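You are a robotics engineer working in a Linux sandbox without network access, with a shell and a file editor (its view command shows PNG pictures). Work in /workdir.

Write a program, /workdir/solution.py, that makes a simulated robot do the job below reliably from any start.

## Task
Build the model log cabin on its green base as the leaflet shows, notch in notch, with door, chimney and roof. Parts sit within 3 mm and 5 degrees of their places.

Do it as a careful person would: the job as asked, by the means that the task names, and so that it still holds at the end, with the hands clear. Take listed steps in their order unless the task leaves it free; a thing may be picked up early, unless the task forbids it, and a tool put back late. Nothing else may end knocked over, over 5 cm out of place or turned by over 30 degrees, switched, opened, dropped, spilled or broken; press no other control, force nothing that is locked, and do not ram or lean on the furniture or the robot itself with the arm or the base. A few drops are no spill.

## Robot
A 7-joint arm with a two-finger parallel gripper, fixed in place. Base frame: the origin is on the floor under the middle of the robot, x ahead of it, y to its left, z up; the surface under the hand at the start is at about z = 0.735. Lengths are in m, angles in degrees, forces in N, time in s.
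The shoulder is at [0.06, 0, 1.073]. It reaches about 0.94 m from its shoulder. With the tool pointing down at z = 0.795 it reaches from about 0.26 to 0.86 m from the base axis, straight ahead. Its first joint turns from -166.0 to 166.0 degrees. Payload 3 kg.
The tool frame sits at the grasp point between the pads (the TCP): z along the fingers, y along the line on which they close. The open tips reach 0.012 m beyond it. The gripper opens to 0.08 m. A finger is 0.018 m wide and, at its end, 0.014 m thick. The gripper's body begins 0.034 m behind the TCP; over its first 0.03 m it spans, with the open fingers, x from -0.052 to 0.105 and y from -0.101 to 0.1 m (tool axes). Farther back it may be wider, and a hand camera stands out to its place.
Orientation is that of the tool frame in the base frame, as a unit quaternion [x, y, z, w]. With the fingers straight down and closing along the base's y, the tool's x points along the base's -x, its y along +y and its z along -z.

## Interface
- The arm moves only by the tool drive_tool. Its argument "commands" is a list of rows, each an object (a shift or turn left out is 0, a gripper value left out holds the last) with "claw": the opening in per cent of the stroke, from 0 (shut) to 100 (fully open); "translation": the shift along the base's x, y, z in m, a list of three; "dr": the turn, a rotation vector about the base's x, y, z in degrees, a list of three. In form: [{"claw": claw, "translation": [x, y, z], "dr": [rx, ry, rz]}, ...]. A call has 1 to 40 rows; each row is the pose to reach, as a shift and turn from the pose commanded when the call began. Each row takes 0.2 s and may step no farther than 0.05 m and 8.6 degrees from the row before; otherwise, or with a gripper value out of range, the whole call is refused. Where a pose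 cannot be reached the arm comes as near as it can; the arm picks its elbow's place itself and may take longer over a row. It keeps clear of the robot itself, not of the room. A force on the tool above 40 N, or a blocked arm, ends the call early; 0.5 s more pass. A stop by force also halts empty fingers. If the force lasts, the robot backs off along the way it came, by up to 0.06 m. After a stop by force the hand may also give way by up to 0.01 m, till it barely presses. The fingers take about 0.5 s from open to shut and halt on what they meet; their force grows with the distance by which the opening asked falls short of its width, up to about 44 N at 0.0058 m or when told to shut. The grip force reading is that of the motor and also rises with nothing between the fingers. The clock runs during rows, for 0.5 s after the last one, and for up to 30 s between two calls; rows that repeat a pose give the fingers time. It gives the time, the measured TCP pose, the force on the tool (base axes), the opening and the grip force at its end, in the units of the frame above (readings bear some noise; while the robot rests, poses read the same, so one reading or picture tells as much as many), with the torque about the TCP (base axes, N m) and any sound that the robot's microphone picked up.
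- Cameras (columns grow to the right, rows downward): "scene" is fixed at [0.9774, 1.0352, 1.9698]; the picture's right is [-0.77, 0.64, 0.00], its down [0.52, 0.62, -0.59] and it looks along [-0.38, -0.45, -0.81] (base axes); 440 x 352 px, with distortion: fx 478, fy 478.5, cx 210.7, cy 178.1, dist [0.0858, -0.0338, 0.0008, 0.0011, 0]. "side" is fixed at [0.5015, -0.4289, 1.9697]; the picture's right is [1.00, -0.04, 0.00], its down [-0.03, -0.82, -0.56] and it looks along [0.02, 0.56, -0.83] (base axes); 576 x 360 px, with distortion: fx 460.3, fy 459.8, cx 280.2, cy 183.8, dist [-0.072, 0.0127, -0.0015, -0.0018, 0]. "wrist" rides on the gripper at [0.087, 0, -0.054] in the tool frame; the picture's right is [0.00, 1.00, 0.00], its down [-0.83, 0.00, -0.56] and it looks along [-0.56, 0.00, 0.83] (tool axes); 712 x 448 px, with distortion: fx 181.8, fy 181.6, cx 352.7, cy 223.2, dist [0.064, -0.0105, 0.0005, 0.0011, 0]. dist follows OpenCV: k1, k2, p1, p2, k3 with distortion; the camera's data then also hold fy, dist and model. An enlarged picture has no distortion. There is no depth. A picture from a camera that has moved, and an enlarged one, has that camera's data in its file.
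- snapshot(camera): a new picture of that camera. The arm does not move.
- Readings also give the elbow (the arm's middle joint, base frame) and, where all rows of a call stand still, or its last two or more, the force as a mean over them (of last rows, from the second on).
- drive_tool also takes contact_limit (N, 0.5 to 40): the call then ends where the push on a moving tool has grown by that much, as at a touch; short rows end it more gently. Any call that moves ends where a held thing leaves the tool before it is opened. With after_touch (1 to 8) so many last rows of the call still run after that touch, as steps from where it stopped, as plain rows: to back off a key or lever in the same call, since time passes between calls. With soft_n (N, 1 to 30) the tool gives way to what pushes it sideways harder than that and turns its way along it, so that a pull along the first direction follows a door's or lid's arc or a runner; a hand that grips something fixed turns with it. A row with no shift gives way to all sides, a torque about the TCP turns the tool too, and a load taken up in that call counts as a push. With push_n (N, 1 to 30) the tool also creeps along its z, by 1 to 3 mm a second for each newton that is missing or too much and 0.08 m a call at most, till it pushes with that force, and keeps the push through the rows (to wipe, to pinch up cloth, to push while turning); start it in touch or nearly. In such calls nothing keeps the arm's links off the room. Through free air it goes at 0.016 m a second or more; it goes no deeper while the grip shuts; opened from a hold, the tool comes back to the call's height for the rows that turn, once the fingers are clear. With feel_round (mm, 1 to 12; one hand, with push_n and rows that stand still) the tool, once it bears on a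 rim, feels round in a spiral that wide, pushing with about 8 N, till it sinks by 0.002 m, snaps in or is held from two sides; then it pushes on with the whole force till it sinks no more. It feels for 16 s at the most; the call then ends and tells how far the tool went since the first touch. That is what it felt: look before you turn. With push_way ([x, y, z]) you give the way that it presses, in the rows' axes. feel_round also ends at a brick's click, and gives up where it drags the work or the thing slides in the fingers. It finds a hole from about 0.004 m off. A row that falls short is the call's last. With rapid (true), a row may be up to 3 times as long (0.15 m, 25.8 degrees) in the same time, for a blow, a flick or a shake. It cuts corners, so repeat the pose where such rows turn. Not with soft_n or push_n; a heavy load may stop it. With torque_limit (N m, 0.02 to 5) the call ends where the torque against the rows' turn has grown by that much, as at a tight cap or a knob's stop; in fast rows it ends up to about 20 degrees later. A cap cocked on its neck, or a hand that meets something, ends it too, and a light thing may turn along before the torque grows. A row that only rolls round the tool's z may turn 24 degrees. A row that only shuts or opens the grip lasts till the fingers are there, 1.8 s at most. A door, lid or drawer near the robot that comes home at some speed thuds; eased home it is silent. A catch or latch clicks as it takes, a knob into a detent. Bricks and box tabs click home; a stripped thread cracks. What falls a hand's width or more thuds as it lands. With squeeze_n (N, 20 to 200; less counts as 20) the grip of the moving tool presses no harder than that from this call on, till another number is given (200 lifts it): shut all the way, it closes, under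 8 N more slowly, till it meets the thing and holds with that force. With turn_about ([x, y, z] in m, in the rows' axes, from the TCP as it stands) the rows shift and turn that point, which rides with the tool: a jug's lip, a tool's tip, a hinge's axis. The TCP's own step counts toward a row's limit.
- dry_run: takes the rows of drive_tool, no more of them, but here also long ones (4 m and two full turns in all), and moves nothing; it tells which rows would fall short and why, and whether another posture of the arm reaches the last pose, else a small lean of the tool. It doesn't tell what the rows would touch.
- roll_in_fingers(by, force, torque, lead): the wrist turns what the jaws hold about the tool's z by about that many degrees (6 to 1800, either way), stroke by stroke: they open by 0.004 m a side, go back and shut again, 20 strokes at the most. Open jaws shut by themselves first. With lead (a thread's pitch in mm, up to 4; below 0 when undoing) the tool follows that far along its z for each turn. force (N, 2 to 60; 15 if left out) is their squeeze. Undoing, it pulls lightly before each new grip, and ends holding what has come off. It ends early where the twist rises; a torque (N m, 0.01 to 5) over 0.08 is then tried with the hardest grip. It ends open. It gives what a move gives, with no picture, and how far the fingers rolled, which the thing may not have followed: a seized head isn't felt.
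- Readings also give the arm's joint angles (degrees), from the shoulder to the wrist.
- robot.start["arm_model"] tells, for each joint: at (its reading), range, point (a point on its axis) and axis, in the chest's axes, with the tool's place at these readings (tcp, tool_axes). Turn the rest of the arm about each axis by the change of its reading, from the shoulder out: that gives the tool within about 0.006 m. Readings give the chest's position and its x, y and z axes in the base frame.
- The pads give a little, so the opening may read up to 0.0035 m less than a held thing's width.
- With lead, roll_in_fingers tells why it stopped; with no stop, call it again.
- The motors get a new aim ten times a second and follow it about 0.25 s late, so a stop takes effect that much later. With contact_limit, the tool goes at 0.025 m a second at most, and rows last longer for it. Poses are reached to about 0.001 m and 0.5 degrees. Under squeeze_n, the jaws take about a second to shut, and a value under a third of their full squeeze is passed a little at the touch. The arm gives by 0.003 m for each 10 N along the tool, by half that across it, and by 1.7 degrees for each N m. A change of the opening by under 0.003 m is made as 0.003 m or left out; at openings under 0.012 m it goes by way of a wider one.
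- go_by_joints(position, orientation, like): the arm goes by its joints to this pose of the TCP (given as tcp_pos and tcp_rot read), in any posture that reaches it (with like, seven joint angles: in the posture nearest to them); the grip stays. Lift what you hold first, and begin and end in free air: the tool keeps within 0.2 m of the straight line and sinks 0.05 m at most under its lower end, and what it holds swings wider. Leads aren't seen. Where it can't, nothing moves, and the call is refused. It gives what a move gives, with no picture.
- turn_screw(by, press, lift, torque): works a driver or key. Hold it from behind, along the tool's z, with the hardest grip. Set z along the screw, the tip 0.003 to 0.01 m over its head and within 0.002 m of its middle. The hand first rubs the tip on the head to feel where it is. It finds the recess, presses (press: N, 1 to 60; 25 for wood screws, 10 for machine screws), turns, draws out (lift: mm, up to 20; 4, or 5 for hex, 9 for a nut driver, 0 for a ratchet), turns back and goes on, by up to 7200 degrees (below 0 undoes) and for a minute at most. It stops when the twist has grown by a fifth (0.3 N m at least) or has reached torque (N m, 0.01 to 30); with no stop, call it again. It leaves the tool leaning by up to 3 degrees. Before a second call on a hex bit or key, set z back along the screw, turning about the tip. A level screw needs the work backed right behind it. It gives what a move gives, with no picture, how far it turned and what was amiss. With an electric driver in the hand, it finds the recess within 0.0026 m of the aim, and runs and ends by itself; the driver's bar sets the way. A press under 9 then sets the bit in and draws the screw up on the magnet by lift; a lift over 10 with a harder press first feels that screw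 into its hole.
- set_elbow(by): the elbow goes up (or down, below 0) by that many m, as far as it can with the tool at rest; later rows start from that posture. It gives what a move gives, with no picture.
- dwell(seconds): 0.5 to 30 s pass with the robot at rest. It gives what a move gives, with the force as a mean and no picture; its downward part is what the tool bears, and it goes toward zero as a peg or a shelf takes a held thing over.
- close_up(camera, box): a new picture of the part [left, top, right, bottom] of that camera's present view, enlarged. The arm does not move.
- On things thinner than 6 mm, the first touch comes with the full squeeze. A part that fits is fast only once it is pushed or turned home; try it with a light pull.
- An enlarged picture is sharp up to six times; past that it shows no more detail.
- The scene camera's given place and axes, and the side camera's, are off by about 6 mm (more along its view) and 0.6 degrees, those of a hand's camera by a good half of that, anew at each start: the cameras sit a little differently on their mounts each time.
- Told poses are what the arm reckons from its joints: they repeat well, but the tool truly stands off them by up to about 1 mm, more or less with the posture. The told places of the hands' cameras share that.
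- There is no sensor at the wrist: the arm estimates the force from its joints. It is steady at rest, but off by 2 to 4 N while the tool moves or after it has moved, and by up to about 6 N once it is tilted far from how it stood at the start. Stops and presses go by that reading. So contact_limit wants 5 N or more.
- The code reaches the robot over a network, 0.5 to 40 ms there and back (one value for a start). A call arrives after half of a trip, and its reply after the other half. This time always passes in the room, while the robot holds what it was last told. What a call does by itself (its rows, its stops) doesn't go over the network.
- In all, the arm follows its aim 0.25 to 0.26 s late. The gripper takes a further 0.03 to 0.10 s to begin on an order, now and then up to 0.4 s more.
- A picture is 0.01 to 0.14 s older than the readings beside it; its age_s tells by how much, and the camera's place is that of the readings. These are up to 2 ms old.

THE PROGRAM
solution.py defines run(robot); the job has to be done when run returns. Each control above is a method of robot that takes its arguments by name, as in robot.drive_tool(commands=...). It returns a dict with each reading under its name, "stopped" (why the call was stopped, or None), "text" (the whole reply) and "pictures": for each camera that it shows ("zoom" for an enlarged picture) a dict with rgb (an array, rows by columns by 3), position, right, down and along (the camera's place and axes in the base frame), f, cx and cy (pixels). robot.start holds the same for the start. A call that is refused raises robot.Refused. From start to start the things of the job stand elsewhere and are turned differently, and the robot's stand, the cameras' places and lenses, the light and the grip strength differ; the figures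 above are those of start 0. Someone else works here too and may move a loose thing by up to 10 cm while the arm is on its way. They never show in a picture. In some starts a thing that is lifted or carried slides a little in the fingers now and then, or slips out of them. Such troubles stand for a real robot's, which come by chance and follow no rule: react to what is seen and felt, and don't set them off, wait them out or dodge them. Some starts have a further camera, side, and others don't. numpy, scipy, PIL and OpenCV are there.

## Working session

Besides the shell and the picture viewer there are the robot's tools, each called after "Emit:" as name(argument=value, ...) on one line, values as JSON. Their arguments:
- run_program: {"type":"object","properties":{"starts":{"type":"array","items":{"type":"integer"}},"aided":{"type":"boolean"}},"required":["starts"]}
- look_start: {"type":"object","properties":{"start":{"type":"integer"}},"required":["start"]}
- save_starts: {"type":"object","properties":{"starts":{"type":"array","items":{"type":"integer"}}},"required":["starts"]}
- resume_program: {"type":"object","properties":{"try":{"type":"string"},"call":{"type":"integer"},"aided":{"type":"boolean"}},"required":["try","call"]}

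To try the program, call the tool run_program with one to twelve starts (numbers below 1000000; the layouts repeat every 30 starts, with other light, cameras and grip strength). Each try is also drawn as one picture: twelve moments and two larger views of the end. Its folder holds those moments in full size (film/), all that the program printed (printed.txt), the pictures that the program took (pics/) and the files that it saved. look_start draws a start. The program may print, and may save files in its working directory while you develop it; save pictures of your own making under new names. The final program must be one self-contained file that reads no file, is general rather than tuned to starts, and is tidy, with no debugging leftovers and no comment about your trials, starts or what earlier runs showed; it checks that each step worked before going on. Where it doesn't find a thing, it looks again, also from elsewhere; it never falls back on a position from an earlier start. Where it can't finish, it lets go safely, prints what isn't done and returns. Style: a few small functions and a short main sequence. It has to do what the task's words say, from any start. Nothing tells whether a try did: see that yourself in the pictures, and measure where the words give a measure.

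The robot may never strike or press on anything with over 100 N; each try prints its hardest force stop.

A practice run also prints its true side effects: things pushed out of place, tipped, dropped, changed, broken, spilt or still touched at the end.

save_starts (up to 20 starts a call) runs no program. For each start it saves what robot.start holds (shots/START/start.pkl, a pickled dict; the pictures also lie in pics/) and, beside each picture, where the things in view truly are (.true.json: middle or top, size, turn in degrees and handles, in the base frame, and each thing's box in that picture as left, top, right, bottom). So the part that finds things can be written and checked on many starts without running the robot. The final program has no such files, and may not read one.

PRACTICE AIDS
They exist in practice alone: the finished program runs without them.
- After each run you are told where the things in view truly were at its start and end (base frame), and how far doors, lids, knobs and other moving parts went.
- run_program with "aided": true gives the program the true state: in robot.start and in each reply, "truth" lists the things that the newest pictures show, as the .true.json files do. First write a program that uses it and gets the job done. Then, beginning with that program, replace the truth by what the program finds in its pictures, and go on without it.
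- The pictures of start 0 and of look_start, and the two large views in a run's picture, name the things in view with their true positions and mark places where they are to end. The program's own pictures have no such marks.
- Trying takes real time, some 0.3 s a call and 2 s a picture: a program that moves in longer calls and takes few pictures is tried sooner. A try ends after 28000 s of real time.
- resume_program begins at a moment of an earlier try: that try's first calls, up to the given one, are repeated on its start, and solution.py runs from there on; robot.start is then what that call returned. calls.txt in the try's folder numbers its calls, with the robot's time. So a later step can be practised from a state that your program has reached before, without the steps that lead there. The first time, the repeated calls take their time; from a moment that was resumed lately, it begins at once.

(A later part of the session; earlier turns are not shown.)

Emit:
run_program(starts=[3,6,10,17,24,22], aided=true)

```text
start 3: the program ran to its end; ended at 627 s after 421 calls; force stops 0; side effects: none; picture: runs/039_start3/film.png
truly, at the start (base frame, m): model cabin base middle [0.528, 0.063, 0.759], turned -90.0 degrees; long toy log middle [0.358, 0.305, 0.756], turned -90.0 degrees; long toy log middle [0.408, 0.305, 0.756], turned -90.0 degrees; short toy log middle [0.358, -0.175, 0.756], turned -90.0 degrees; short toy log middle [0.408, -0.175, 0.756], turned -90.0 degrees; long toy log middle [0.458, 0.305, 0.756], turned -90.0 degrees; long toy log middle [0.508, 0.305, 0.756], turned -90.0 degrees; short toy log middle [0.458, -0.175, 0.756], turned -90.0 degrees; short toy log middle [0.508, -0.175, 0.756], turned -90.0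 degrees; long toy log middle [0.558, 0.305, 0.756], turned -90.0 degrees; long toy log middle [0.608, 0.305, 0.756], turned -90.0 degrees; toy gable middle [0.558, -0.175, 0.775], turned -90.0 degrees; toy roof panel middle [0.374, 0.511, 0.752], turned 83.0 degrees; toy gable middle [0.608, -0.175, 0.775], turned -90.0 degrees; toy roof panel middle [0.426, -0.379, 0.753], turned 25.0 degrees; toy ridge pole middle [0.345, 0.097, 0.752], turned -139.0 degrees
truly, at the end (base frame, m): model cabin base middle [0.528, 0.063, 0.759], turned -90.0 degrees; long toy log middle [0.574, 0.077, 0.774], turned -90.0 degrees; long toy log middle [0.574, 0.077, 0.799], turned -90.0 degrees; short toy log middle [0.528, 0.017, 0.786], turned 180.0 degrees; short toy log middle [0.529, 0.137, 0.786], turned -180.0 degrees; long toy log middle [0.483, 0.077, 0.774], turned -91.0 degrees; long toy log middle [0.484, 0.077, 0.823], turned -90.0 degrees; short toy log middle [0.528, 0.016, 0.811], turned 0.0 degrees; short toy log middle [0.529, 0.136, 0.811], turned 180.0 degrees; long toy log middle [0.484, 0.077, 0.799], turned -90.0 degrees; long toy log middle [0.573, 0.077, 0.823], turned -90.0 degrees; toy gable middle [0.529, 0.016, 0.855], turned 180.0 degrees; toy roof panel middle [0.576, 0.077, 0.872], turned 90.0 degrees; toy gable middle [0.529, 0.137, 0.855], turned 180.0 degrees; toy roof panel middle [0.482, 0.077, 0.872], turned 90.0 degrees; toy ridge pole middle [0.53, 0.077, 0.883], turned -90.0 degrees
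Trying again: the short log slipped out of the fingers

start 6: the program ran to its end; ended at 1822 s after 840 calls; force stops 0; side effects: none; picture: runs/039_start6/film.png
truly, at the start (base frame, m): model cabin base middle [0.47, 0.418, 0.759], turned -45.0 degrees; long toy log middle [0.169, 0.4, 0.747], turned 134.0 degrees; long toy log middle [0.214, 0.504, 0.756], turned -45.0 degrees; short toy log middle [0.518, 0.13, 0.756], turned -45.0 degrees; short toy log middle [0.554, 0.165, 0.756], turned -45.0 degrees; long toy log middle [0.25, 0.54, 0.756], turned -45.0 degrees; long toy log middle [0.285, 0.575, 0.756], turned -45.0 degrees; short toy log middle [0.589, 0.2, 0.756], turned -45.0 degrees; short toy log middle [0.624, 0.236, 0.756], turned -45.0 degrees; long toy log middle [0.32, 0.61, 0.756], turned -45.0 degrees; long toy log middle [0.363, 0.728, 0.752], turned 83.0 degrees; toy gable middle [0.66, 0.271, 0.775], turned -45.0 degrees; toy roof panel middle [0.094, 0.72, 0.752], turned -175.0 degrees; toy gable middle [0.695, 0.306, 0.775], turned -45.0 degrees; toy roof panel middle [0.711, 0.04, 0.752], turned -91.0 degrees; toy ridge pole middle [0.291, 0.351, 0.752], turned -39.0 degrees
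truly, at the end (base frame, m): model cabin base middle [0.471, 0.419, 0.759], turned -45.0 degrees; long toy log middle [0.429, 0.397, 0.774], turned 135.0 degrees; long toy log middle [0.493, 0.461, 0.823], turned -45.0 degrees; short toy log middle [0.504, 0.386, 0.786], turned -135.0 degrees; short toy log middle [0.419, 0.471, 0.786], turned -135.0 degrees; long toy log middle [0.493, 0.46, 0.774], turned -45.0 degrees; long toy log middle [0.494, 0.461, 0.799], turned -46.0 degrees; short toy log middle [0.503, 0.386, 0.811], turned -136.0 degrees; short toy log middle [0.419, 0.472, 0.811], turned -135.0 degrees; long toy log middle [0.429, 0.397, 0.799], turned -45.0 degrees; long toy log middle [0.429, 0.397, 0.823], turned 135.0 degrees; toy gable middle [0.437, 0.682, 0.758], turned -70.0 degrees; toy roof panel middle [0.094, 0.72, 0.752], turned -175.0 degrees; toy gable middle [0.504, 0.387, 0.855], turned -135.0 degrees; toy roof panel middle [0.711, 0.04, 0.752], turned -91.0 degrees; toy ridge pole middle [0.106, 0.537, 0.752], turned -45.0 degrees
Trying again: stopped in row 3: the force on the tool changed by as much as was asked; the commanded pose now lies on the row's line, as far along as the tool got
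Trying again: stopped in row 2: the force on the tool changed by as much as was asked; the commanded pose now lies on the row's line, as far along as the tool got
Trying again: the short log slipped out of the fingers
Trying again: stopped in row 2: the force on the tool changed by as much as was asked; the commanded pose now lies on the row's line, as far along as the tool got
Trying again: the door slipped out of the fingers
Trying again: the gable slipped out of the fingers
Trying again: no gable can be gripped
Trying again: no gable can be gripped
Trying again: no gable can be gripped
Trying again: no gable can be gripped
Trying again: no gable can be gripped
Trying again: no gable can be gripped
Trying again: no gable can be gripped
Trying again: no gable can be gripped
Trying again: no gable can be gripped
Trying again: no gable can be gripped
Trying again: no gable can be gripped
Trying again: no gable can be gripped
Trying again: no gable can be gripped
Trying again: no gable can be gripped
Not done: the gable could not be seated

start 10: the program ran to its end; ended at 1008 s after 650 calls; force stops 0; side effects: none; picture: runs/039_start10/film.png
truly, at the start (base frame, m): model cabin base middle [0.47, 0.418, 0.759], turned -45.0 degrees; long toy log middle [0.142, 0.444, 0.747], turned -42.0 degrees; long toy log middle [0.214, 0.504, 0.756], turned -45.0 degrees; short toy log middle [0.518, 0.129, 0.756], turned -45.0 degrees; short toy log middle [0.554, 0.165, 0.756], turned -45.0 degrees; long toy log middle [0.25, 0.54, 0.756], turned -45.0 degrees; long toy log middle [0.285, 0.575, 0.756], turned -45.0 degrees; short toy log middle [0.589, 0.2, 0.756], turned -45.0 degrees; short toy log middle [0.624, 0.235, 0.756], turned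 -45.0 degrees; long toy log middle [0.32, 0.61, 0.756], turned -45.0 degrees; long toy log middle [0.287, 0.814, 0.747], turned 149.0 degrees; toy gable middle [0.686, 0.246, 0.775], turned 129.0 degrees; toy roof panel middle [0.125, 0.704, 0.752], turned -19.0 degrees; toy gable middle [0.695, 0.306, 0.775], turned -45.0 degrees; toy roof panel middle [0.711, 0.024, 0.752], turned -25.0 degrees; toy ridge pole middle [0.303, 0.323, 0.752], turned -22.0 degrees
truly, at the end (base frame, m): model cabin base middle [0.47, 0.418, 0.759], turned -45.0 degrees; long toy log middle [0.493, 0.46, 0.823], turned -45.0 degrees; long toy log middle [0.428, 0.396, 0.799], turned -45.0 degrees; short toy log middle [0.503, 0.386, 0.786], turned -135.0 degrees; short toy log middle [0.418, 0.47, 0.786], turned -135.0 degrees; long toy log middle [0.428, 0.396, 0.774], turned -45.0 degrees; long toy log middle [0.492, 0.46, 0.774], turned -45.0 degrees; short toy log middle [0.417, 0.471, 0.811], turned -135.0 degrees; short toy log middle [0.503, 0.385, 0.811], turned -135.0 degrees; long toy log middle [0.492, 0.46, 0.799], turned -45.0 degrees; long toy log middle [0.428, 0.396, 0.823], turned -45.0 degrees; toy gable middle [0.419, 0.47, 0.855], turned 44.0 degrees; toy roof panel middle [0.494, 0.461, 0.872], turned -46.0 degrees; toy gable middle [0.503, 0.384, 0.855], turned -136.0 degrees; toy roof panel middle [0.427, 0.394, 0.872], turned -45.0 degrees; toy ridge pole middle [0.46, 0.428, 0.883], turned -45.0 degrees
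Trying again: no long log can be gripped
Trying again: the fingers have no room to set the chimney down
Trying again: the chimney slipped out of the fingers
Trying again: the door slipped out of the fingers

start 17: the program ran to its end; ended at 890 s after 570 calls; force stops 0; side effects: none; picture: runs/039_start17/film.png
truly, at the start (base frame, m): model cabin base middle [0.528, 0.013, 0.759], turned -90.0 degrees; long toy log middle [0.358, 0.255, 0.756], turned -90.0 degrees; long toy log middle [0.408, 0.255, 0.756], turned -90.0 degrees; short toy log middle [0.358, -0.225, 0.756], turned -90.0 degrees; short toy log middle [0.408, -0.225, 0.756], turned -90.0 degrees; long toy log middle [0.458, 0.255, 0.756], turned -90.0 degrees; long toy log middle [0.508, 0.255, 0.756], turned -90.0 degrees; short toy log middle [0.458, -0.225, 0.756], turned -90.0 degrees; short toy log middle [0.507, -0.207, 0.756], turned 99.0 degrees; long toy log middle [0.558, 0.255, 0.756], turned -90.0 degrees; long toy log middle [0.608, 0.255, 0.756], turned -90.0 degrees; toy gable middle [0.558, -0.225, 0.775], turned -90.0 degrees; toy roof panel middle [0.394, 0.465, 0.753], turned -1.0 degrees; toy gable middle [0.608, -0.225, 0.775], turned -90.0 degrees; toy roof panel middle [0.435, -0.377, 0.756], turned 0.0 degrees; toy ridge pole middle [0.368, 0.015, 0.752], turned -90.0 degrees
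truly, at the end (base frame, m): model cabin base middle [0.528, 0.014, 0.759], turned -90.0 degrees; long toy log middle [0.574, 0.027, 0.774], turned -90.0 degrees; long toy log middle [0.574, 0.028, 0.799], turned -90.0 degrees; short toy log middle [0.529, 0.087, 0.786], turned 180.0 degrees; short toy log middle [0.529, -0.033, 0.786], turned 180.0 degrees; long toy log middle [0.484, 0.027, 0.799], turned -90.0 degrees; long toy log middle [0.574, 0.028, 0.823], turned -90.0 degrees; short toy log middle [0.528, -0.032, 0.811], turned -180.0 degrees; short toy log middle [0.528, 0.088, 0.811], turned 1.0 degrees; long toy log middle [0.483, 0.028, 0.774], turned -90.0 degrees; long toy log middle [0.483, 0.028, 0.823], turned -90.0 degrees; toy gable middle [0.528, -0.032, 0.855], turned 180.0 degrees; toy roof panel middle [0.481, 0.028, 0.872], turned -90.0 degrees; toy gable middle [0.528, 0.088, 0.855], turned -180.0 degrees; toy roof panel middle [0.575, 0.027, 0.872], turned 90.0 degrees; toy ridge pole middle [0.529, 0.028, 0.883], turned -90.0 degrees
Trying again: the long log slipped out of the fingers
Trying again: the short log slipped out of the fingers
Trying again: the arm fell short
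Trying again: the fingers have no room to set the roof panel down

start 24: the program ran to its end; ended at 639 s after 425 calls; force stops 0; side effects: none; picture: runs/039_start24/film.png
truly, at the start (base frame, m): model cabin base middle [0.528, 0.013, 0.759], turned -90.0 degrees; long toy log middle [0.358, 0.255, 0.756], turned -90.0 degrees; long toy log middle [0.408, 0.255, 0.756], turned -90.0 degrees; short toy log middle [0.358, -0.225, 0.756], turned -90.0 degrees; short toy log middle [0.408, -0.225, 0.756], turned -90.0 degrees; long toy log middle [0.458, 0.255, 0.756], turned -90.0 degrees; long toy log middle [0.508, 0.255, 0.756], turned -90.0 degrees; short toy log middle [0.458, -0.225, 0.756], turned -90.0 degrees; short toy log middle [0.508, -0.225, 0.756], turned -90.0 degrees; long toy log middle [0.558, 0.255, 0.756], turned -90.0 degrees; long toy log middle [0.661, 0.418, 0.752], turned -123.0 degrees; toy gable middle [0.558, -0.225, 0.775], turned -90.0 degrees; toy roof panel middle [0.429, 0.439, 0.756], turned -41.0 degrees; toy gable middle [0.608, -0.225, 0.775], turned -90.0 degrees; toy roof panel middle [0.353, -0.4, 0.753], turned -135.0 degrees; toy ridge pole middle [0.342, 0.045, 0.752], turned -96.0 degrees
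truly, at the end (base frame, m): model cabin base middle [0.528, 0.014, 0.759], turned -90.0 degrees; long toy log middle [0.573, 0.027, 0.774], turned -90.0 degrees; long toy log middle [0.574, 0.027, 0.823], turned -90.0 degrees; short toy log middle [0.529, -0.034, 0.786], turned -180.0 degrees; short toy log middle [0.528, 0.087, 0.786], turned -180.0 degrees; long toy log middle [0.484, 0.027, 0.799], turned -90.0 degrees; long toy log middle [0.483, 0.027, 0.774], turned -90.0 degrees; short toy log middle [0.529, -0.033, 0.811], turned -180.0 degrees; short toy log middle [0.529, 0.087, 0.811], turned -180.0 degrees; long toy log middle [0.573, 0.027, 0.799], turned -90.0 degrees; long toy log middle [0.483, 0.027, 0.823], turned -90.0 degrees; toy gable middle [0.529, 0.087, 0.855], turned 180.0 degrees; toy roof panel middle [0.576, 0.027, 0.872], turned -90.0 degrees; toy gable middle [0.528, -0.034, 0.855], turned 180.0 degrees; toy roof panel middle [0.481, 0.027, 0.872], turned -90.0 degrees; toy ridge pole middle [0.528, 0.026, 0.883], turned -90.0 degrees

start 22: the program ran to its end; ended at 741 s after 492 calls; force stops 0; side effects: none; picture: runs/039_start22/film.png
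truly, at the start (base frame, m): model cabin base middle [0.434, 0.383, 0.759], turned -45.0 degrees; long toy log middle [0.12, 0.429, 0.756], turned -54.0 degrees; long toy log middle [0.179, 0.469, 0.756], turned -45.0 degrees; short toy log middle [0.483, 0.094, 0.756], turned -45.0 degrees; short toy log middle [0.518, 0.13, 0.756], turned -45.0 degrees; long toy log middle [0.214, 0.504, 0.756], turned -45.0 degrees; long toy log middle [0.25, 0.54, 0.756], turned -45.0 degrees; short toy log middle [0.554, 0.165, 0.756], turned -45.0 degrees; short toy log middle [0.589, 0.2, 0.756], turned -45.0 degrees; long toy log middle [0.285, 0.575, 0.756], turned -45.0 degrees; long toy log middle [0.336, 0.771, 0.747], turned -26.0 degrees; toy gable middle [0.624, 0.236, 0.775], turned -45.0 degrees; toy roof panel middle [0.074, 0.633, 0.752], turned -53.0 degrees; toy gable middle [0.66, 0.271, 0.775], turned -45.0 degrees; toy roof panel middle [0.67, 0.005, 0.756], turned 30.0 degrees; toy ridge pole middle [0.288, 0.294, 0.752], turned 121.0 degrees
truly, at the end (base frame, m): model cabin base middle [0.434, 0.383, 0.759], turned -45.0 degrees; long toy log middle [0.456, 0.424, 0.774], turned -45.0 degrees; long toy log middle [0.393, 0.36, 0.774], turned -45.0 degrees; short toy log middle [0.467, 0.351, 0.786], turned -135.0 degrees; short toy log middle [0.382, 0.435, 0.786], turned -135.0 degrees; long toy log middle [0.457, 0.424, 0.823], turned -45.0 degrees; long toy log middle [0.457, 0.425, 0.799], turned -45.0 degrees; short toy log middle [0.382, 0.435, 0.811], turned 45.0 degrees; short toy log middle [0.467, 0.351, 0.811], turned 45.0 degrees; long toy log middle [0.393, 0.36, 0.799], turned -45.0 degrees; long toy log middle [0.393, 0.361,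 0.823], turned 135.0 degrees; toy gable middle [0.468, 0.35, 0.855], turned -135.0 degrees; toy roof panel middle [0.393, 0.359, 0.872], turned -45.0 degrees; toy gable middle [0.383, 0.435, 0.855], turned -135.0 degrees; toy roof panel middle [0.459, 0.426, 0.872], turned 135.0 degrees; toy ridge pole middle [0.426, 0.393, 0.883], turned 135.0 degrees
Trying again: the short log slipped out of the fingers
Trying again: the door slipped out of the fingers
Trying again: the arm fell short
Trying again: the fingers have no room to set the roof panel down
```

```bash
cd /workdir && ls && wc -l src/*.py && cat lg.sh && ls runs | tail -12
```

```text
devlib.py
dims.py
dv.py
e1.py
e2.py
e3.py
e4.py
ed.py
exp.py
exp10.py
lg.sh
lib.py
log.txt
mk.sh
mkres.py
mont.py
old
ov.py
pics
runs
shots
solution.py
src
start0
t1.py
t10.py
t11.py
t12.py
t13.py
t14.py
t15.py
t16.py
t17.py
t18.py
t19.py
t2.py
t20.py
t21.py
t22.py
t23.py
t24.py
t25.py
t26.py
t27.py
t28.py
t29.py
t3.py
t30.py
t31.py
t32.py
t33.py
t34.py
t35.py
t36.py
t37.py
t4.py
t40.py
t41.py
t42.py
t43.py
t44.py
t5.py
t6.py
t7.py
t8.py
t9.py
tmp
truthlib.py
  194 src/a_geom.py
  111 src/b_kit.py
  244 src/c_view.py
  148 src/d_kin.py
  193 src/e_site.py
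  228 src/f_plan.py
  404 src/g_job.py
   99 src/z_debug.py
 1621 total
#!/bin/sh
# lg.sh RUN FROM TO : log lines between calls
awk -v a=$2 -v b=$3 '{n=substr($1,2)+0; if(n>=a&&n<=b) print}' runs/$1/log.txt | sed 's/  */ /g; s/\[ /[/g; s/stopped in row/row/; s/the force on the tool.*was ask[a-z]*//' | cut -c1-${4:-130}
038_start3
038_start4
038_start5
038_start6
038_start8
038_start9
039_start10
039_start17
039_start22
039_start24
039_start3
039_start6
```

```bash
cd /workdir && cat src/g_job.py
```

```text
# ---------------------------------------------------------------- Finding the things

def yaw_of(T):
    return np.degrees(np.arctan2(T[1, 0], T[0, 0]))


def patch(middle, half, top=27):
    """The corners of the space over a patch of the table, given by its frame and its sizes in mm."""
    return apply(middle, block((-half[0], half[0]), (-half[1], half[1]), (0, top)))


def base_candidates(arm, view, ground, half):
    found = search(view, ground, half, [(BASE, [pose(z=yaw) for yaw in range(0, 360, 3)], 3)])
    return [T for _, _, T in found]


def find_base(arm):
    """Finds the base in the scene camera, or else in a sweep of the hand, and checks it from above."""
    level = pose((0, 0, SURFACE - TABLE * MM))
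    arm.move(pose((0, 0, max(0, level[2, 3] + HIGH - arm.T[2, 3]))) @ arm.T)
    height, width = arm.robot.start["pictures"]["scene"]["rgb"].shape[:2]
    scene = View(arm.robot.close_up(camera="scene", box=[0, 0, width - 1, height - 1])["pictures"]["zoom"])
    places = [T @ shift(y=-90) @ CROSSWISE for T in base_candidates(arm, scene, level @ shift(x=400), (0.5, 0.8))]
    for place in places + [level @ pose(z=heading) @ shift(x=450) for heading in (45, 0, -45, 90, -90)]:
        with contextlib.suppress(Trouble):
            overlook(arm, Site(level), place[:3, 3], HIGH, yaw_of(place))
            view = arm.look(patch(place @ shift(x=90, z=TABLE), (250, 300)))
            guesses = base_candidates(arm, view, place @ shift(x=90), (0.22, 0.25))
            score, base = match(BASE, guesses or [place], view, (), [6], (0.05, 0.05, 0.02, 1e-4, 1e-4, 0.5))
            if score > 0.3:
                return base
    raise Trouble("the base is not in sight")


def survey_views(arm, site, y=-90, turned=90):
    """Views of the whole table in patches, each with its frame and its half sizes."""
    views = []
    for x, wide in ((-340, 280), (350, 280), (0, 170)):
        overlook(arm, site, (site.table @ shift(x, y, -TABLE))[:3, 3], HIGH, yaw_of(site.table) + turned)
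        for row, half in ((-110, (wide, 145)), (120, (280, 150))):
            middle = site.table @ shift(x, row)
            views.append((arm.look(patch(middle, np.add(half, 25), 90 if x or row < 0 else 290)), middle, half))
    return views


def find_fixtures(site, views):
    """Finds the mat and the leaflet."""
    def best(shape, guesses, doubt, least, name):
        fits = [fit(shape, T, views, doubt * MM, [(BASE, site.base)], LEVEL) for T in guesses]
        score, T = max([(0, None), *[(likeness(shape, T, views), T) for T in fits]], key=lambda found: found[0])
        log("fixture", shape, score, site.base if T is None else T)
        if score < least:
            raise Trouble(f"the {name} is not in sight")
        return T

    around = [(0, 0)] if site.fixtures else itertools.product(range(-90, 91, 45), range(-100, 101, 25))
    mat = best(MAT, [site.table @ shift(12 + x, y - 49) for x, y in around], 14, 0.1, "mat")
    poses = [pose(z=yaw) for yaw in np.arange(-24, 25, 1.5)]
    found = search(views[-1], mat @ shift(-12, 219), (0.25, 0.12), [(LEAFLET, poses, 8)])
    site.fixtures = [(MAT, mat), (EASEL, best(LEAFLET, [T for _, _, T in found], 6, 0.3, "leaflet"))]


def feel_base(arm, site):
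    """Touches the base with the fingertips. Gives how much higher it is than it looked."""
    touch = site.base @ shift(z=12) @ pose(y=180, z=90)
    arm.open(0)
    travel(arm, site, shift(z=30) @ touch)
    felt = arm.reach(shift(z=-25) @ touch, stride=0.002, contact_limit=6)
    rise = pose((0, 0, (arm.T - touch)[2, 3]))
    arm.move(shift(z=HOVER) @ arm.T)
    if not felt:
        raise Trouble("the base was not felt")
    return rise


def base_view(arm, site, yaw):
    travel(arm, site, site.base @ shift(13, -30, 170) @ pose(y=180, z=yaw) @ shift(x=-30))
    return arm.look(apply(site.base, BASE.corners))


def gauge(arm, site, views):
    """Calibrates the hand camera and these views of it on the base, by sight and by touch. Gives how the base rose."""
    views = [*views, *[base_view(arm, site, yaw) for yaw in (0, 180, 90)]]
    arm.mount, site.base = calibrate(site.base, views)
    rise = feel_base(arm, site)
    arm.mount, site.base = arm.mount @ inv(views[-1].T) @ rise @ views[-1].T, rise @ site.base
    site.fixtures = [(shape, rise @ T) for shape, T in site.fixtures]
    for view in views:
        view.T = rise @ view.T
    if min(likeness(BASE, site.base, [view]) for view in [*views[-5:], base_view(arm, site, 90)]) < 0.35:
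        raise Trouble("the base has not stayed in its place")
    return rise


def set_up(arm):
    """Finds the base, calibrates the hand camera on it and finds everything else."""
    arm.mount = np.eye(4)
    site = Site(find_base(arm))
    patches = survey_views(arm, site)
    views = [view for view, _, _ in patches]
    find_fixtures(site, views)
    rise = gauge(arm, site, views)
    find_fixtures(site, views)
    for view, middle, half in patches[:-1]:
        site.study(view, rise @ middle, half)
    confirm(arm, site)
    if site.missing():
        survey(arm, site, 1)
    return site


def survey(arm, site, attempt):
    """Searches the whole table anew, at each attempt from elsewhere, and the cabin too if parts are still missing."""
    patches = survey_views(arm, site, *[(-90, 90), (-40, 0), (-40, 180)][attempt % 3])
    site.forget(lambda part: not site.on_base(part))
    for found in patches[:-1]:
        site.study(*found)
    confirm(arm, site)
    for x in (0, -280, 280):
        if site.missing():
            look_around(arm, site, (site.base @ shift(x))[:3, 3], 170, 90 * (attempt % 4))


def look_around(arm, site, point, half=150, turned=0):
    """Looks closely at the table round a point, and replaces what was known of the parts there."""
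    heading = np.degrees(np.arctan2(*(point - arm.shoulder)[1::-1]))
    middle = pose((*point[:2], site.floor), z=yaw_of(site.base))
    overlook(arm, site, (middle @ shift(z=-TABLE))[:3, 3], 0.11 + half * MM, heading + turned)
    view = arm.look(patch(middle, (half + 70, half + 70), 70))
    site.forget(lambda part: np.all(abs(apply(inv(middle) @ part[1], part[0].middle)[:2]) < (half - 10) * MM)
                and likeness(*part, [view], site.fixed) < 0.5)
    site.study(view, middle, (half, half))
    if half > 60:
        site.weed()
        site.rummage(view, middle, (half, half))


def confirm(arm, site):
    """Takes a closer look at the parts that were seen only poorly."""
    visited = []
    for _ in range(8):
        places = [part[1][:3, 3] for score, part in site.sightings if score < 0.52 and site.holds(part)]
        places = [place for place in places if all(norm(place - other) > 0.04 for other in visited)]
        if not places:
            break
        visited.append(places[0])
        site.forget(lambda part: norm(part[1][:3, 3] - places[0]) < 0.02)
        with contextlib.suppress(Trouble):
            look_around(arm, site, places[0], 60)
    site.weed()


# ---------------------------------------------------------------- Building

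def sight(arm, site, part):
    """Measures a loose part from where the hand is. Gives the part."""
    shape, T = part
    view = arm.look(apply(T, shape.corners))
    score, seen = measure(shape, alike(shape, T), view, site.things(part))
    log("sight", shape, score, seen, view)
    site.forget(lambda other: other is part)
    if score < 0.4 or not site.plausible(shape, seen):
        raise Trouble(f"the {NAMES[shape]} is not where it was")
    return site.note(score + 0.3, shape, seen)


def measure_load(arm, view):
    """Measures how the part lies in the fingers."""
    shape, held = arm.load
    score, T = measure(shape, [arm.T @ held], view, ())
    log("load", shape, score, T, view, inv(arm.T) @ T @ inv(held))
    if score < 0.3:
        raise Trouble(f"the {NAMES[shape]} does not show in the fingers")
    arm.load = shape, inv(arm.T) @ T


def measure_cabin(site, view, parts):
    """Measures where the cabin stands, in a view that these parts hide some of. Where it matches poorly,
    it is sought round about."""
    shape = cabin(site.built)
    score, base = match(shape, [site.base], view, parts, [2], STEADY)
    if score < 0.33:
        found = search(view, site.base, (0.12, 0.12), [(shape, [pose(z=yaw) for yaw in range(-30, 31, 2)], 4)])
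        score, base = match(shape, [site.base, *[T for _, _, T in found]], view, parts, (2, 6), STEADY)
    log("base", BASE, score, base, view, inv(site.base) @ base)
    if score < 0.25:
        raise Trouble("the cabin does not show where it stood")
    site.base = base


def take(arm, site, plan, seat):
    """Picks up a part, after a look at it from just above. Leaves it where it turns out not to be grippable."""
    shape = plan.part[0]
    for _ in range(4):
        arm.open(plan.gap)
        travel(arm, site, plan.tool @ shift(z=-HOVER))
        part = sight(arm, site, plan.part)
        tool = part[1] @ plan.grip
        if near(tool, plan.tool, 8, 5) and opening(arm, site, tool, [plan.gap], site.things(part), [part], MM):
            break
        if not (plan := choose_part(arm, site, [part], seat)):
            site.setbacks += 1
            return
    else:
        raise Trouble(f"the {NAMES[shape]} does not stay put")
    log("take", shape, plan.cost, tool, None, plan.grip)
    arm.move(tool @ shift(z=-35))
    arm.move(tool, contact_limit=8)
    site.forget(lambda other: other is part)
    site.origin = tool
    arm.grip(shape, inv(plan.grip), plan.width)
    arm.move(shift(z=LIFT) @ arm.T, stride=0.014)
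    measure_load(arm, arm.look(apply(arm.T @ arm.load[1], shape.corners)))


def line_up(arm, site, goal):
    """Brings the part in the hand just over a pose (in the cabin's frame), by sight of both.
    Gives the tool's pose that puts it there and the gap with which to let go."""
    shape = arm.load[0]
    for _ in range(4):
        travel(arm, site, shift(z=25) @ site.base @ goal @ inv(arm.load[1]))
        view = arm.look(np.vstack([apply(arm.T @ arm.load[1], shape.corners), apply(site.base, BASE.corners)]))
        measure_load(arm, view)
        if site.on_base((shape, site.base @ goal)):
            measure_cabin(site, view, [(shape, arm.T @ arm.load[1])])
        tool, gap = site.base @ goal @ inv(arm.load[1]), release_gap(arm, site, site.base @ goal)
        if not gap:
            raise Trouble(f"the fingers have no room to set the {NAMES[shape]} down")
        if near(arm.T, shift(z=25) @ tool, 3, 5 if shape in LOGS else 2):
            arm.move(shift(z=25) @ tool)
            return tool, gap
    raise Trouble(f"the {NAMES[shape]} does not hold still in the fingers")


def lower(arm, tool):
    """Lowers the part in the hand by feel. Where it catches on the edge of a notch, it is tried a little to either side."""
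    def height():
        log("down", arm.load[0], aside, arm.T @ arm.load[1], None, inv(tool) @ arm.T)
        return (arm.T - tool)[2, 3] / MM

    along, aside = (tool @ arm.load[1])[:3, 0] * MM, 0
    if not arm.reach(shift(z=6) @ tool, contact_limit=7):
        arm.reach(shift(z=0.5) @ tool, stride=0.002, contact_limit=6)
    if 1.5 < height() < 5:
        for _ in range(2):
            arm.reach(shift(z=6) @ tool)
        arm.reach(tool, stride=0.002)
        for step in (0.7, -1.4, 2.1, -2.8, 3.5, -4.2):
            if height() < 1.2:
                break
            up, over = shift(z=3) @ arm.T, pose(along * step) @ arm.T
            arm.drive([up, up, shift(z=3) @ over, shift(z=3) @ over, over])
            aside += step
    if height() > 3:
        raise Trouble(f"the {NAMES[arm.load[0]]} does not go down")


def set_down(arm, site, seat):
    """Lowers the part in the hand into the seat, or else on to the mat, lets it go and looks where it lies."""
    shape, goal = arm.load[0], inv(site.base) @ choose_goal(arm, site, seat)
    tool, gap = line_up(arm, site, goal)
    lower(arm, tool)
    arm.release(gap)
    arm.move(arm.T @ shift(z=-HOVER))
    view = arm.look(np.vstack([apply(site.base @ goal, shape.corners), apply(site.base, BASE.corners)]))
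    if site.on_base((shape, site.base @ goal)):
        measure_cabin(site, view, [(shape, site.base @ goal)])
    score, T = measure(shape, alike(shape, site.base @ goal), view, site.fixed)
    log("seated", shape, score, T, view, inv(site.base @ goal) @ T)
    if score < 0.4:
        raise Trouble(f"the {NAMES[shape]} is not where it was let go")
    site.note(score + 0.3, shape, T)


def put_back(arm, site):
    """Lowers the part in the hand by feel to where it was taken from, and lets it go."""
    travel(arm, site, shift(z=LIFT) @ site.origin)
    arm.reach(site.origin, stride=0.004, contact_limit=6)
    arm.release(arm.width + LEAVING[0])


def recover(arm, site, place):
    """Backs off after a failed step, at every other one puts the part back, and looks at the place or under the hand."""
    arm.reach(arm.T)
    if arm.load:
        arm.reach(shift(z=LIFT if arm.T[2, 3] < site.floor + 0.25 else 0) @ arm.T)
        if site.setbacks % 2 == 0:
            put_back(arm, site)
    if not arm.load:
        point = arm.T[:3, 3] if place is None else place
        if arm.T[2, 3] < site.floor + 0.2:
            arm.open(min(arm.gap + 8, 80))
            arm.reach(arm.T @ shift(z=-HOVER))
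        look_around(arm, site, point, 150 if place is None else 80)
        confirm(arm, site)
        if site.missing():
            survey(arm, site, site.setbacks)


def in_the_way(site, shape, seat):
    """The loose parts that lie on the base, or that the hand could no longer get at once this seat is filled."""
    return [part for part in site.loose if site.on_base(part) and part[0] is not shape
            or hemmed_in(site, part, [*site.fixed, (shape, site.base @ seat)]) and not hemmed_in(site, part, site.fixed)]


def neighbours(site, part):
    """The loose parts of other kinds that lie within the hand's span of a part, the nearest first."""
    outline = cKDTree(apply(part[1], part[0].point))
    gaps = [(outline.query(apply(other[1], other[0].point))[0].min(), other) for other in site.loose if other[0] is not part[0]]
    return [other for gap, other in sorted(gaps, key=lambda found: found[0]) if gap < 0.11]


def choose_move(arm, site, shape, seat, attempt):
    """The plan to take a part that is in the way, else one for the seat, else one that may hem that in."""
    wanted = site.parts(shape)
    first, last = in_the_way(site, shape, seat) if attempt < 3 else [], neighbours(site, wanted[0]) if site.setbacks else []
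    for parts in [*[[part] for part in first], wanted, *[[part] for part in last]]:
        if plan := choose_part(arm, site, parts, seat if parts[0][0] is shape else None):
            return plan
    raise Trouble(f"no {NAMES[shape]} can be gripped", wanted[attempt % len(wanted)][1][:3, 3])


def advance(arm, site, shape, seat, attempt):
    """Makes one move toward filling a seat: clears a part out of the way, or brings one nearer to the seat."""
    if not arm.load:
        if not site.parts(shape) or attempt % 5 == 4:
            survey(arm, site, attempt)
        if not site.parts(shape):
            raise Trouble(f"no {NAMES[shape]} is in sight")
        plan = choose_move(arm, site, shape, seat, attempt)
        take(arm, site, plan, seat if plan.part[0] is shape else None)
    if arm.load:
        set_down(arm, site, seat if arm.load[0] is shape else None)


def build_in(arm, site, step):
    """Works at one of the leaflet's steps till its part is seen in its seat."""
    shape, seat = STEPS[step]
    site.setbacks = 0
    for attempt in range(14):
        try:
            advance(arm, site, shape, seat, attempt)
        except Trouble as trouble:
            print(f"Trying again: {trouble}")
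            site.setbacks += 1
            with contextlib.suppress(Trouble):
                recover(arm, site, trouble.place)
        if any(site.fills(part, seat) for part in site.parts(shape)):
            site.built += (step,)
            return site.forget(lambda part: site.fills(part, seat))
    raise Trouble(f"the {NAMES[shape]} could not be seated")


def inspect(arm, site):
    """Looks at the cabin from two sides. Parts that no longer show in their seats count as not built."""
    views = []
    for turned in (50, 130):
        overlook(arm, site, (site.base @ pose(z=turned) @ shift(x=-60))[:3, 3], 0.2, yaw_of(site.base) + turned)
        views.append(arm.look(apply(site.base, cabin(site.built).corners)))
    measure_cabin(site, views[0], [])
    for step in site.built:
        shape, T = STEPS[step][0], site.base @ STEPS[step][1]
        others = [thing for thing in site.fixed if not (thing[0] is shape and near(thing[1], T, 1, 1))]
        count = sum(len(view.visible(shape, T, others)) for view in views)
        seen = fit(shape, T, views, 1.5 * MM, others)
        log(f"inspect{step} {count} {likeness(shape, T, views, others):.2f}", shape, likeness(shape, seen, views, others), seen, views[step % 2], inv(T) @ seen)


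def build(arm, site):
    while site.to_do:
        build_in(arm, site, site.to_do[0])
    inspect(arm, site)


def withdraw(arm, site):
    """Puts back what the hand still holds and lifts the hand clear."""
    with contextlib.suppress(Trouble):
        if arm.load:
            put_back(arm, site)
    with contextlib.suppress(Trouble):
        arm.reach(arm.T @ shift(z=-HOVER))


def persist(action, *arguments):
    """Tries an action up to three times."""
    for _ in range(2):
        try:
            return action(*arguments)
        except Trouble as trouble:
            print(f"Trying again: {trouble}")
    return action(*arguments)


def run(robot):
    arm, site = Arm(robot), None
    try:
        site = persist(set_up, arm)
        log("setup", BASE, 0, site.base, None, arm.mount, site)
        build(arm, site)
    except Trouble as trouble:
        print(f"Not done: {trouble}")
    withdraw(arm, site)
```

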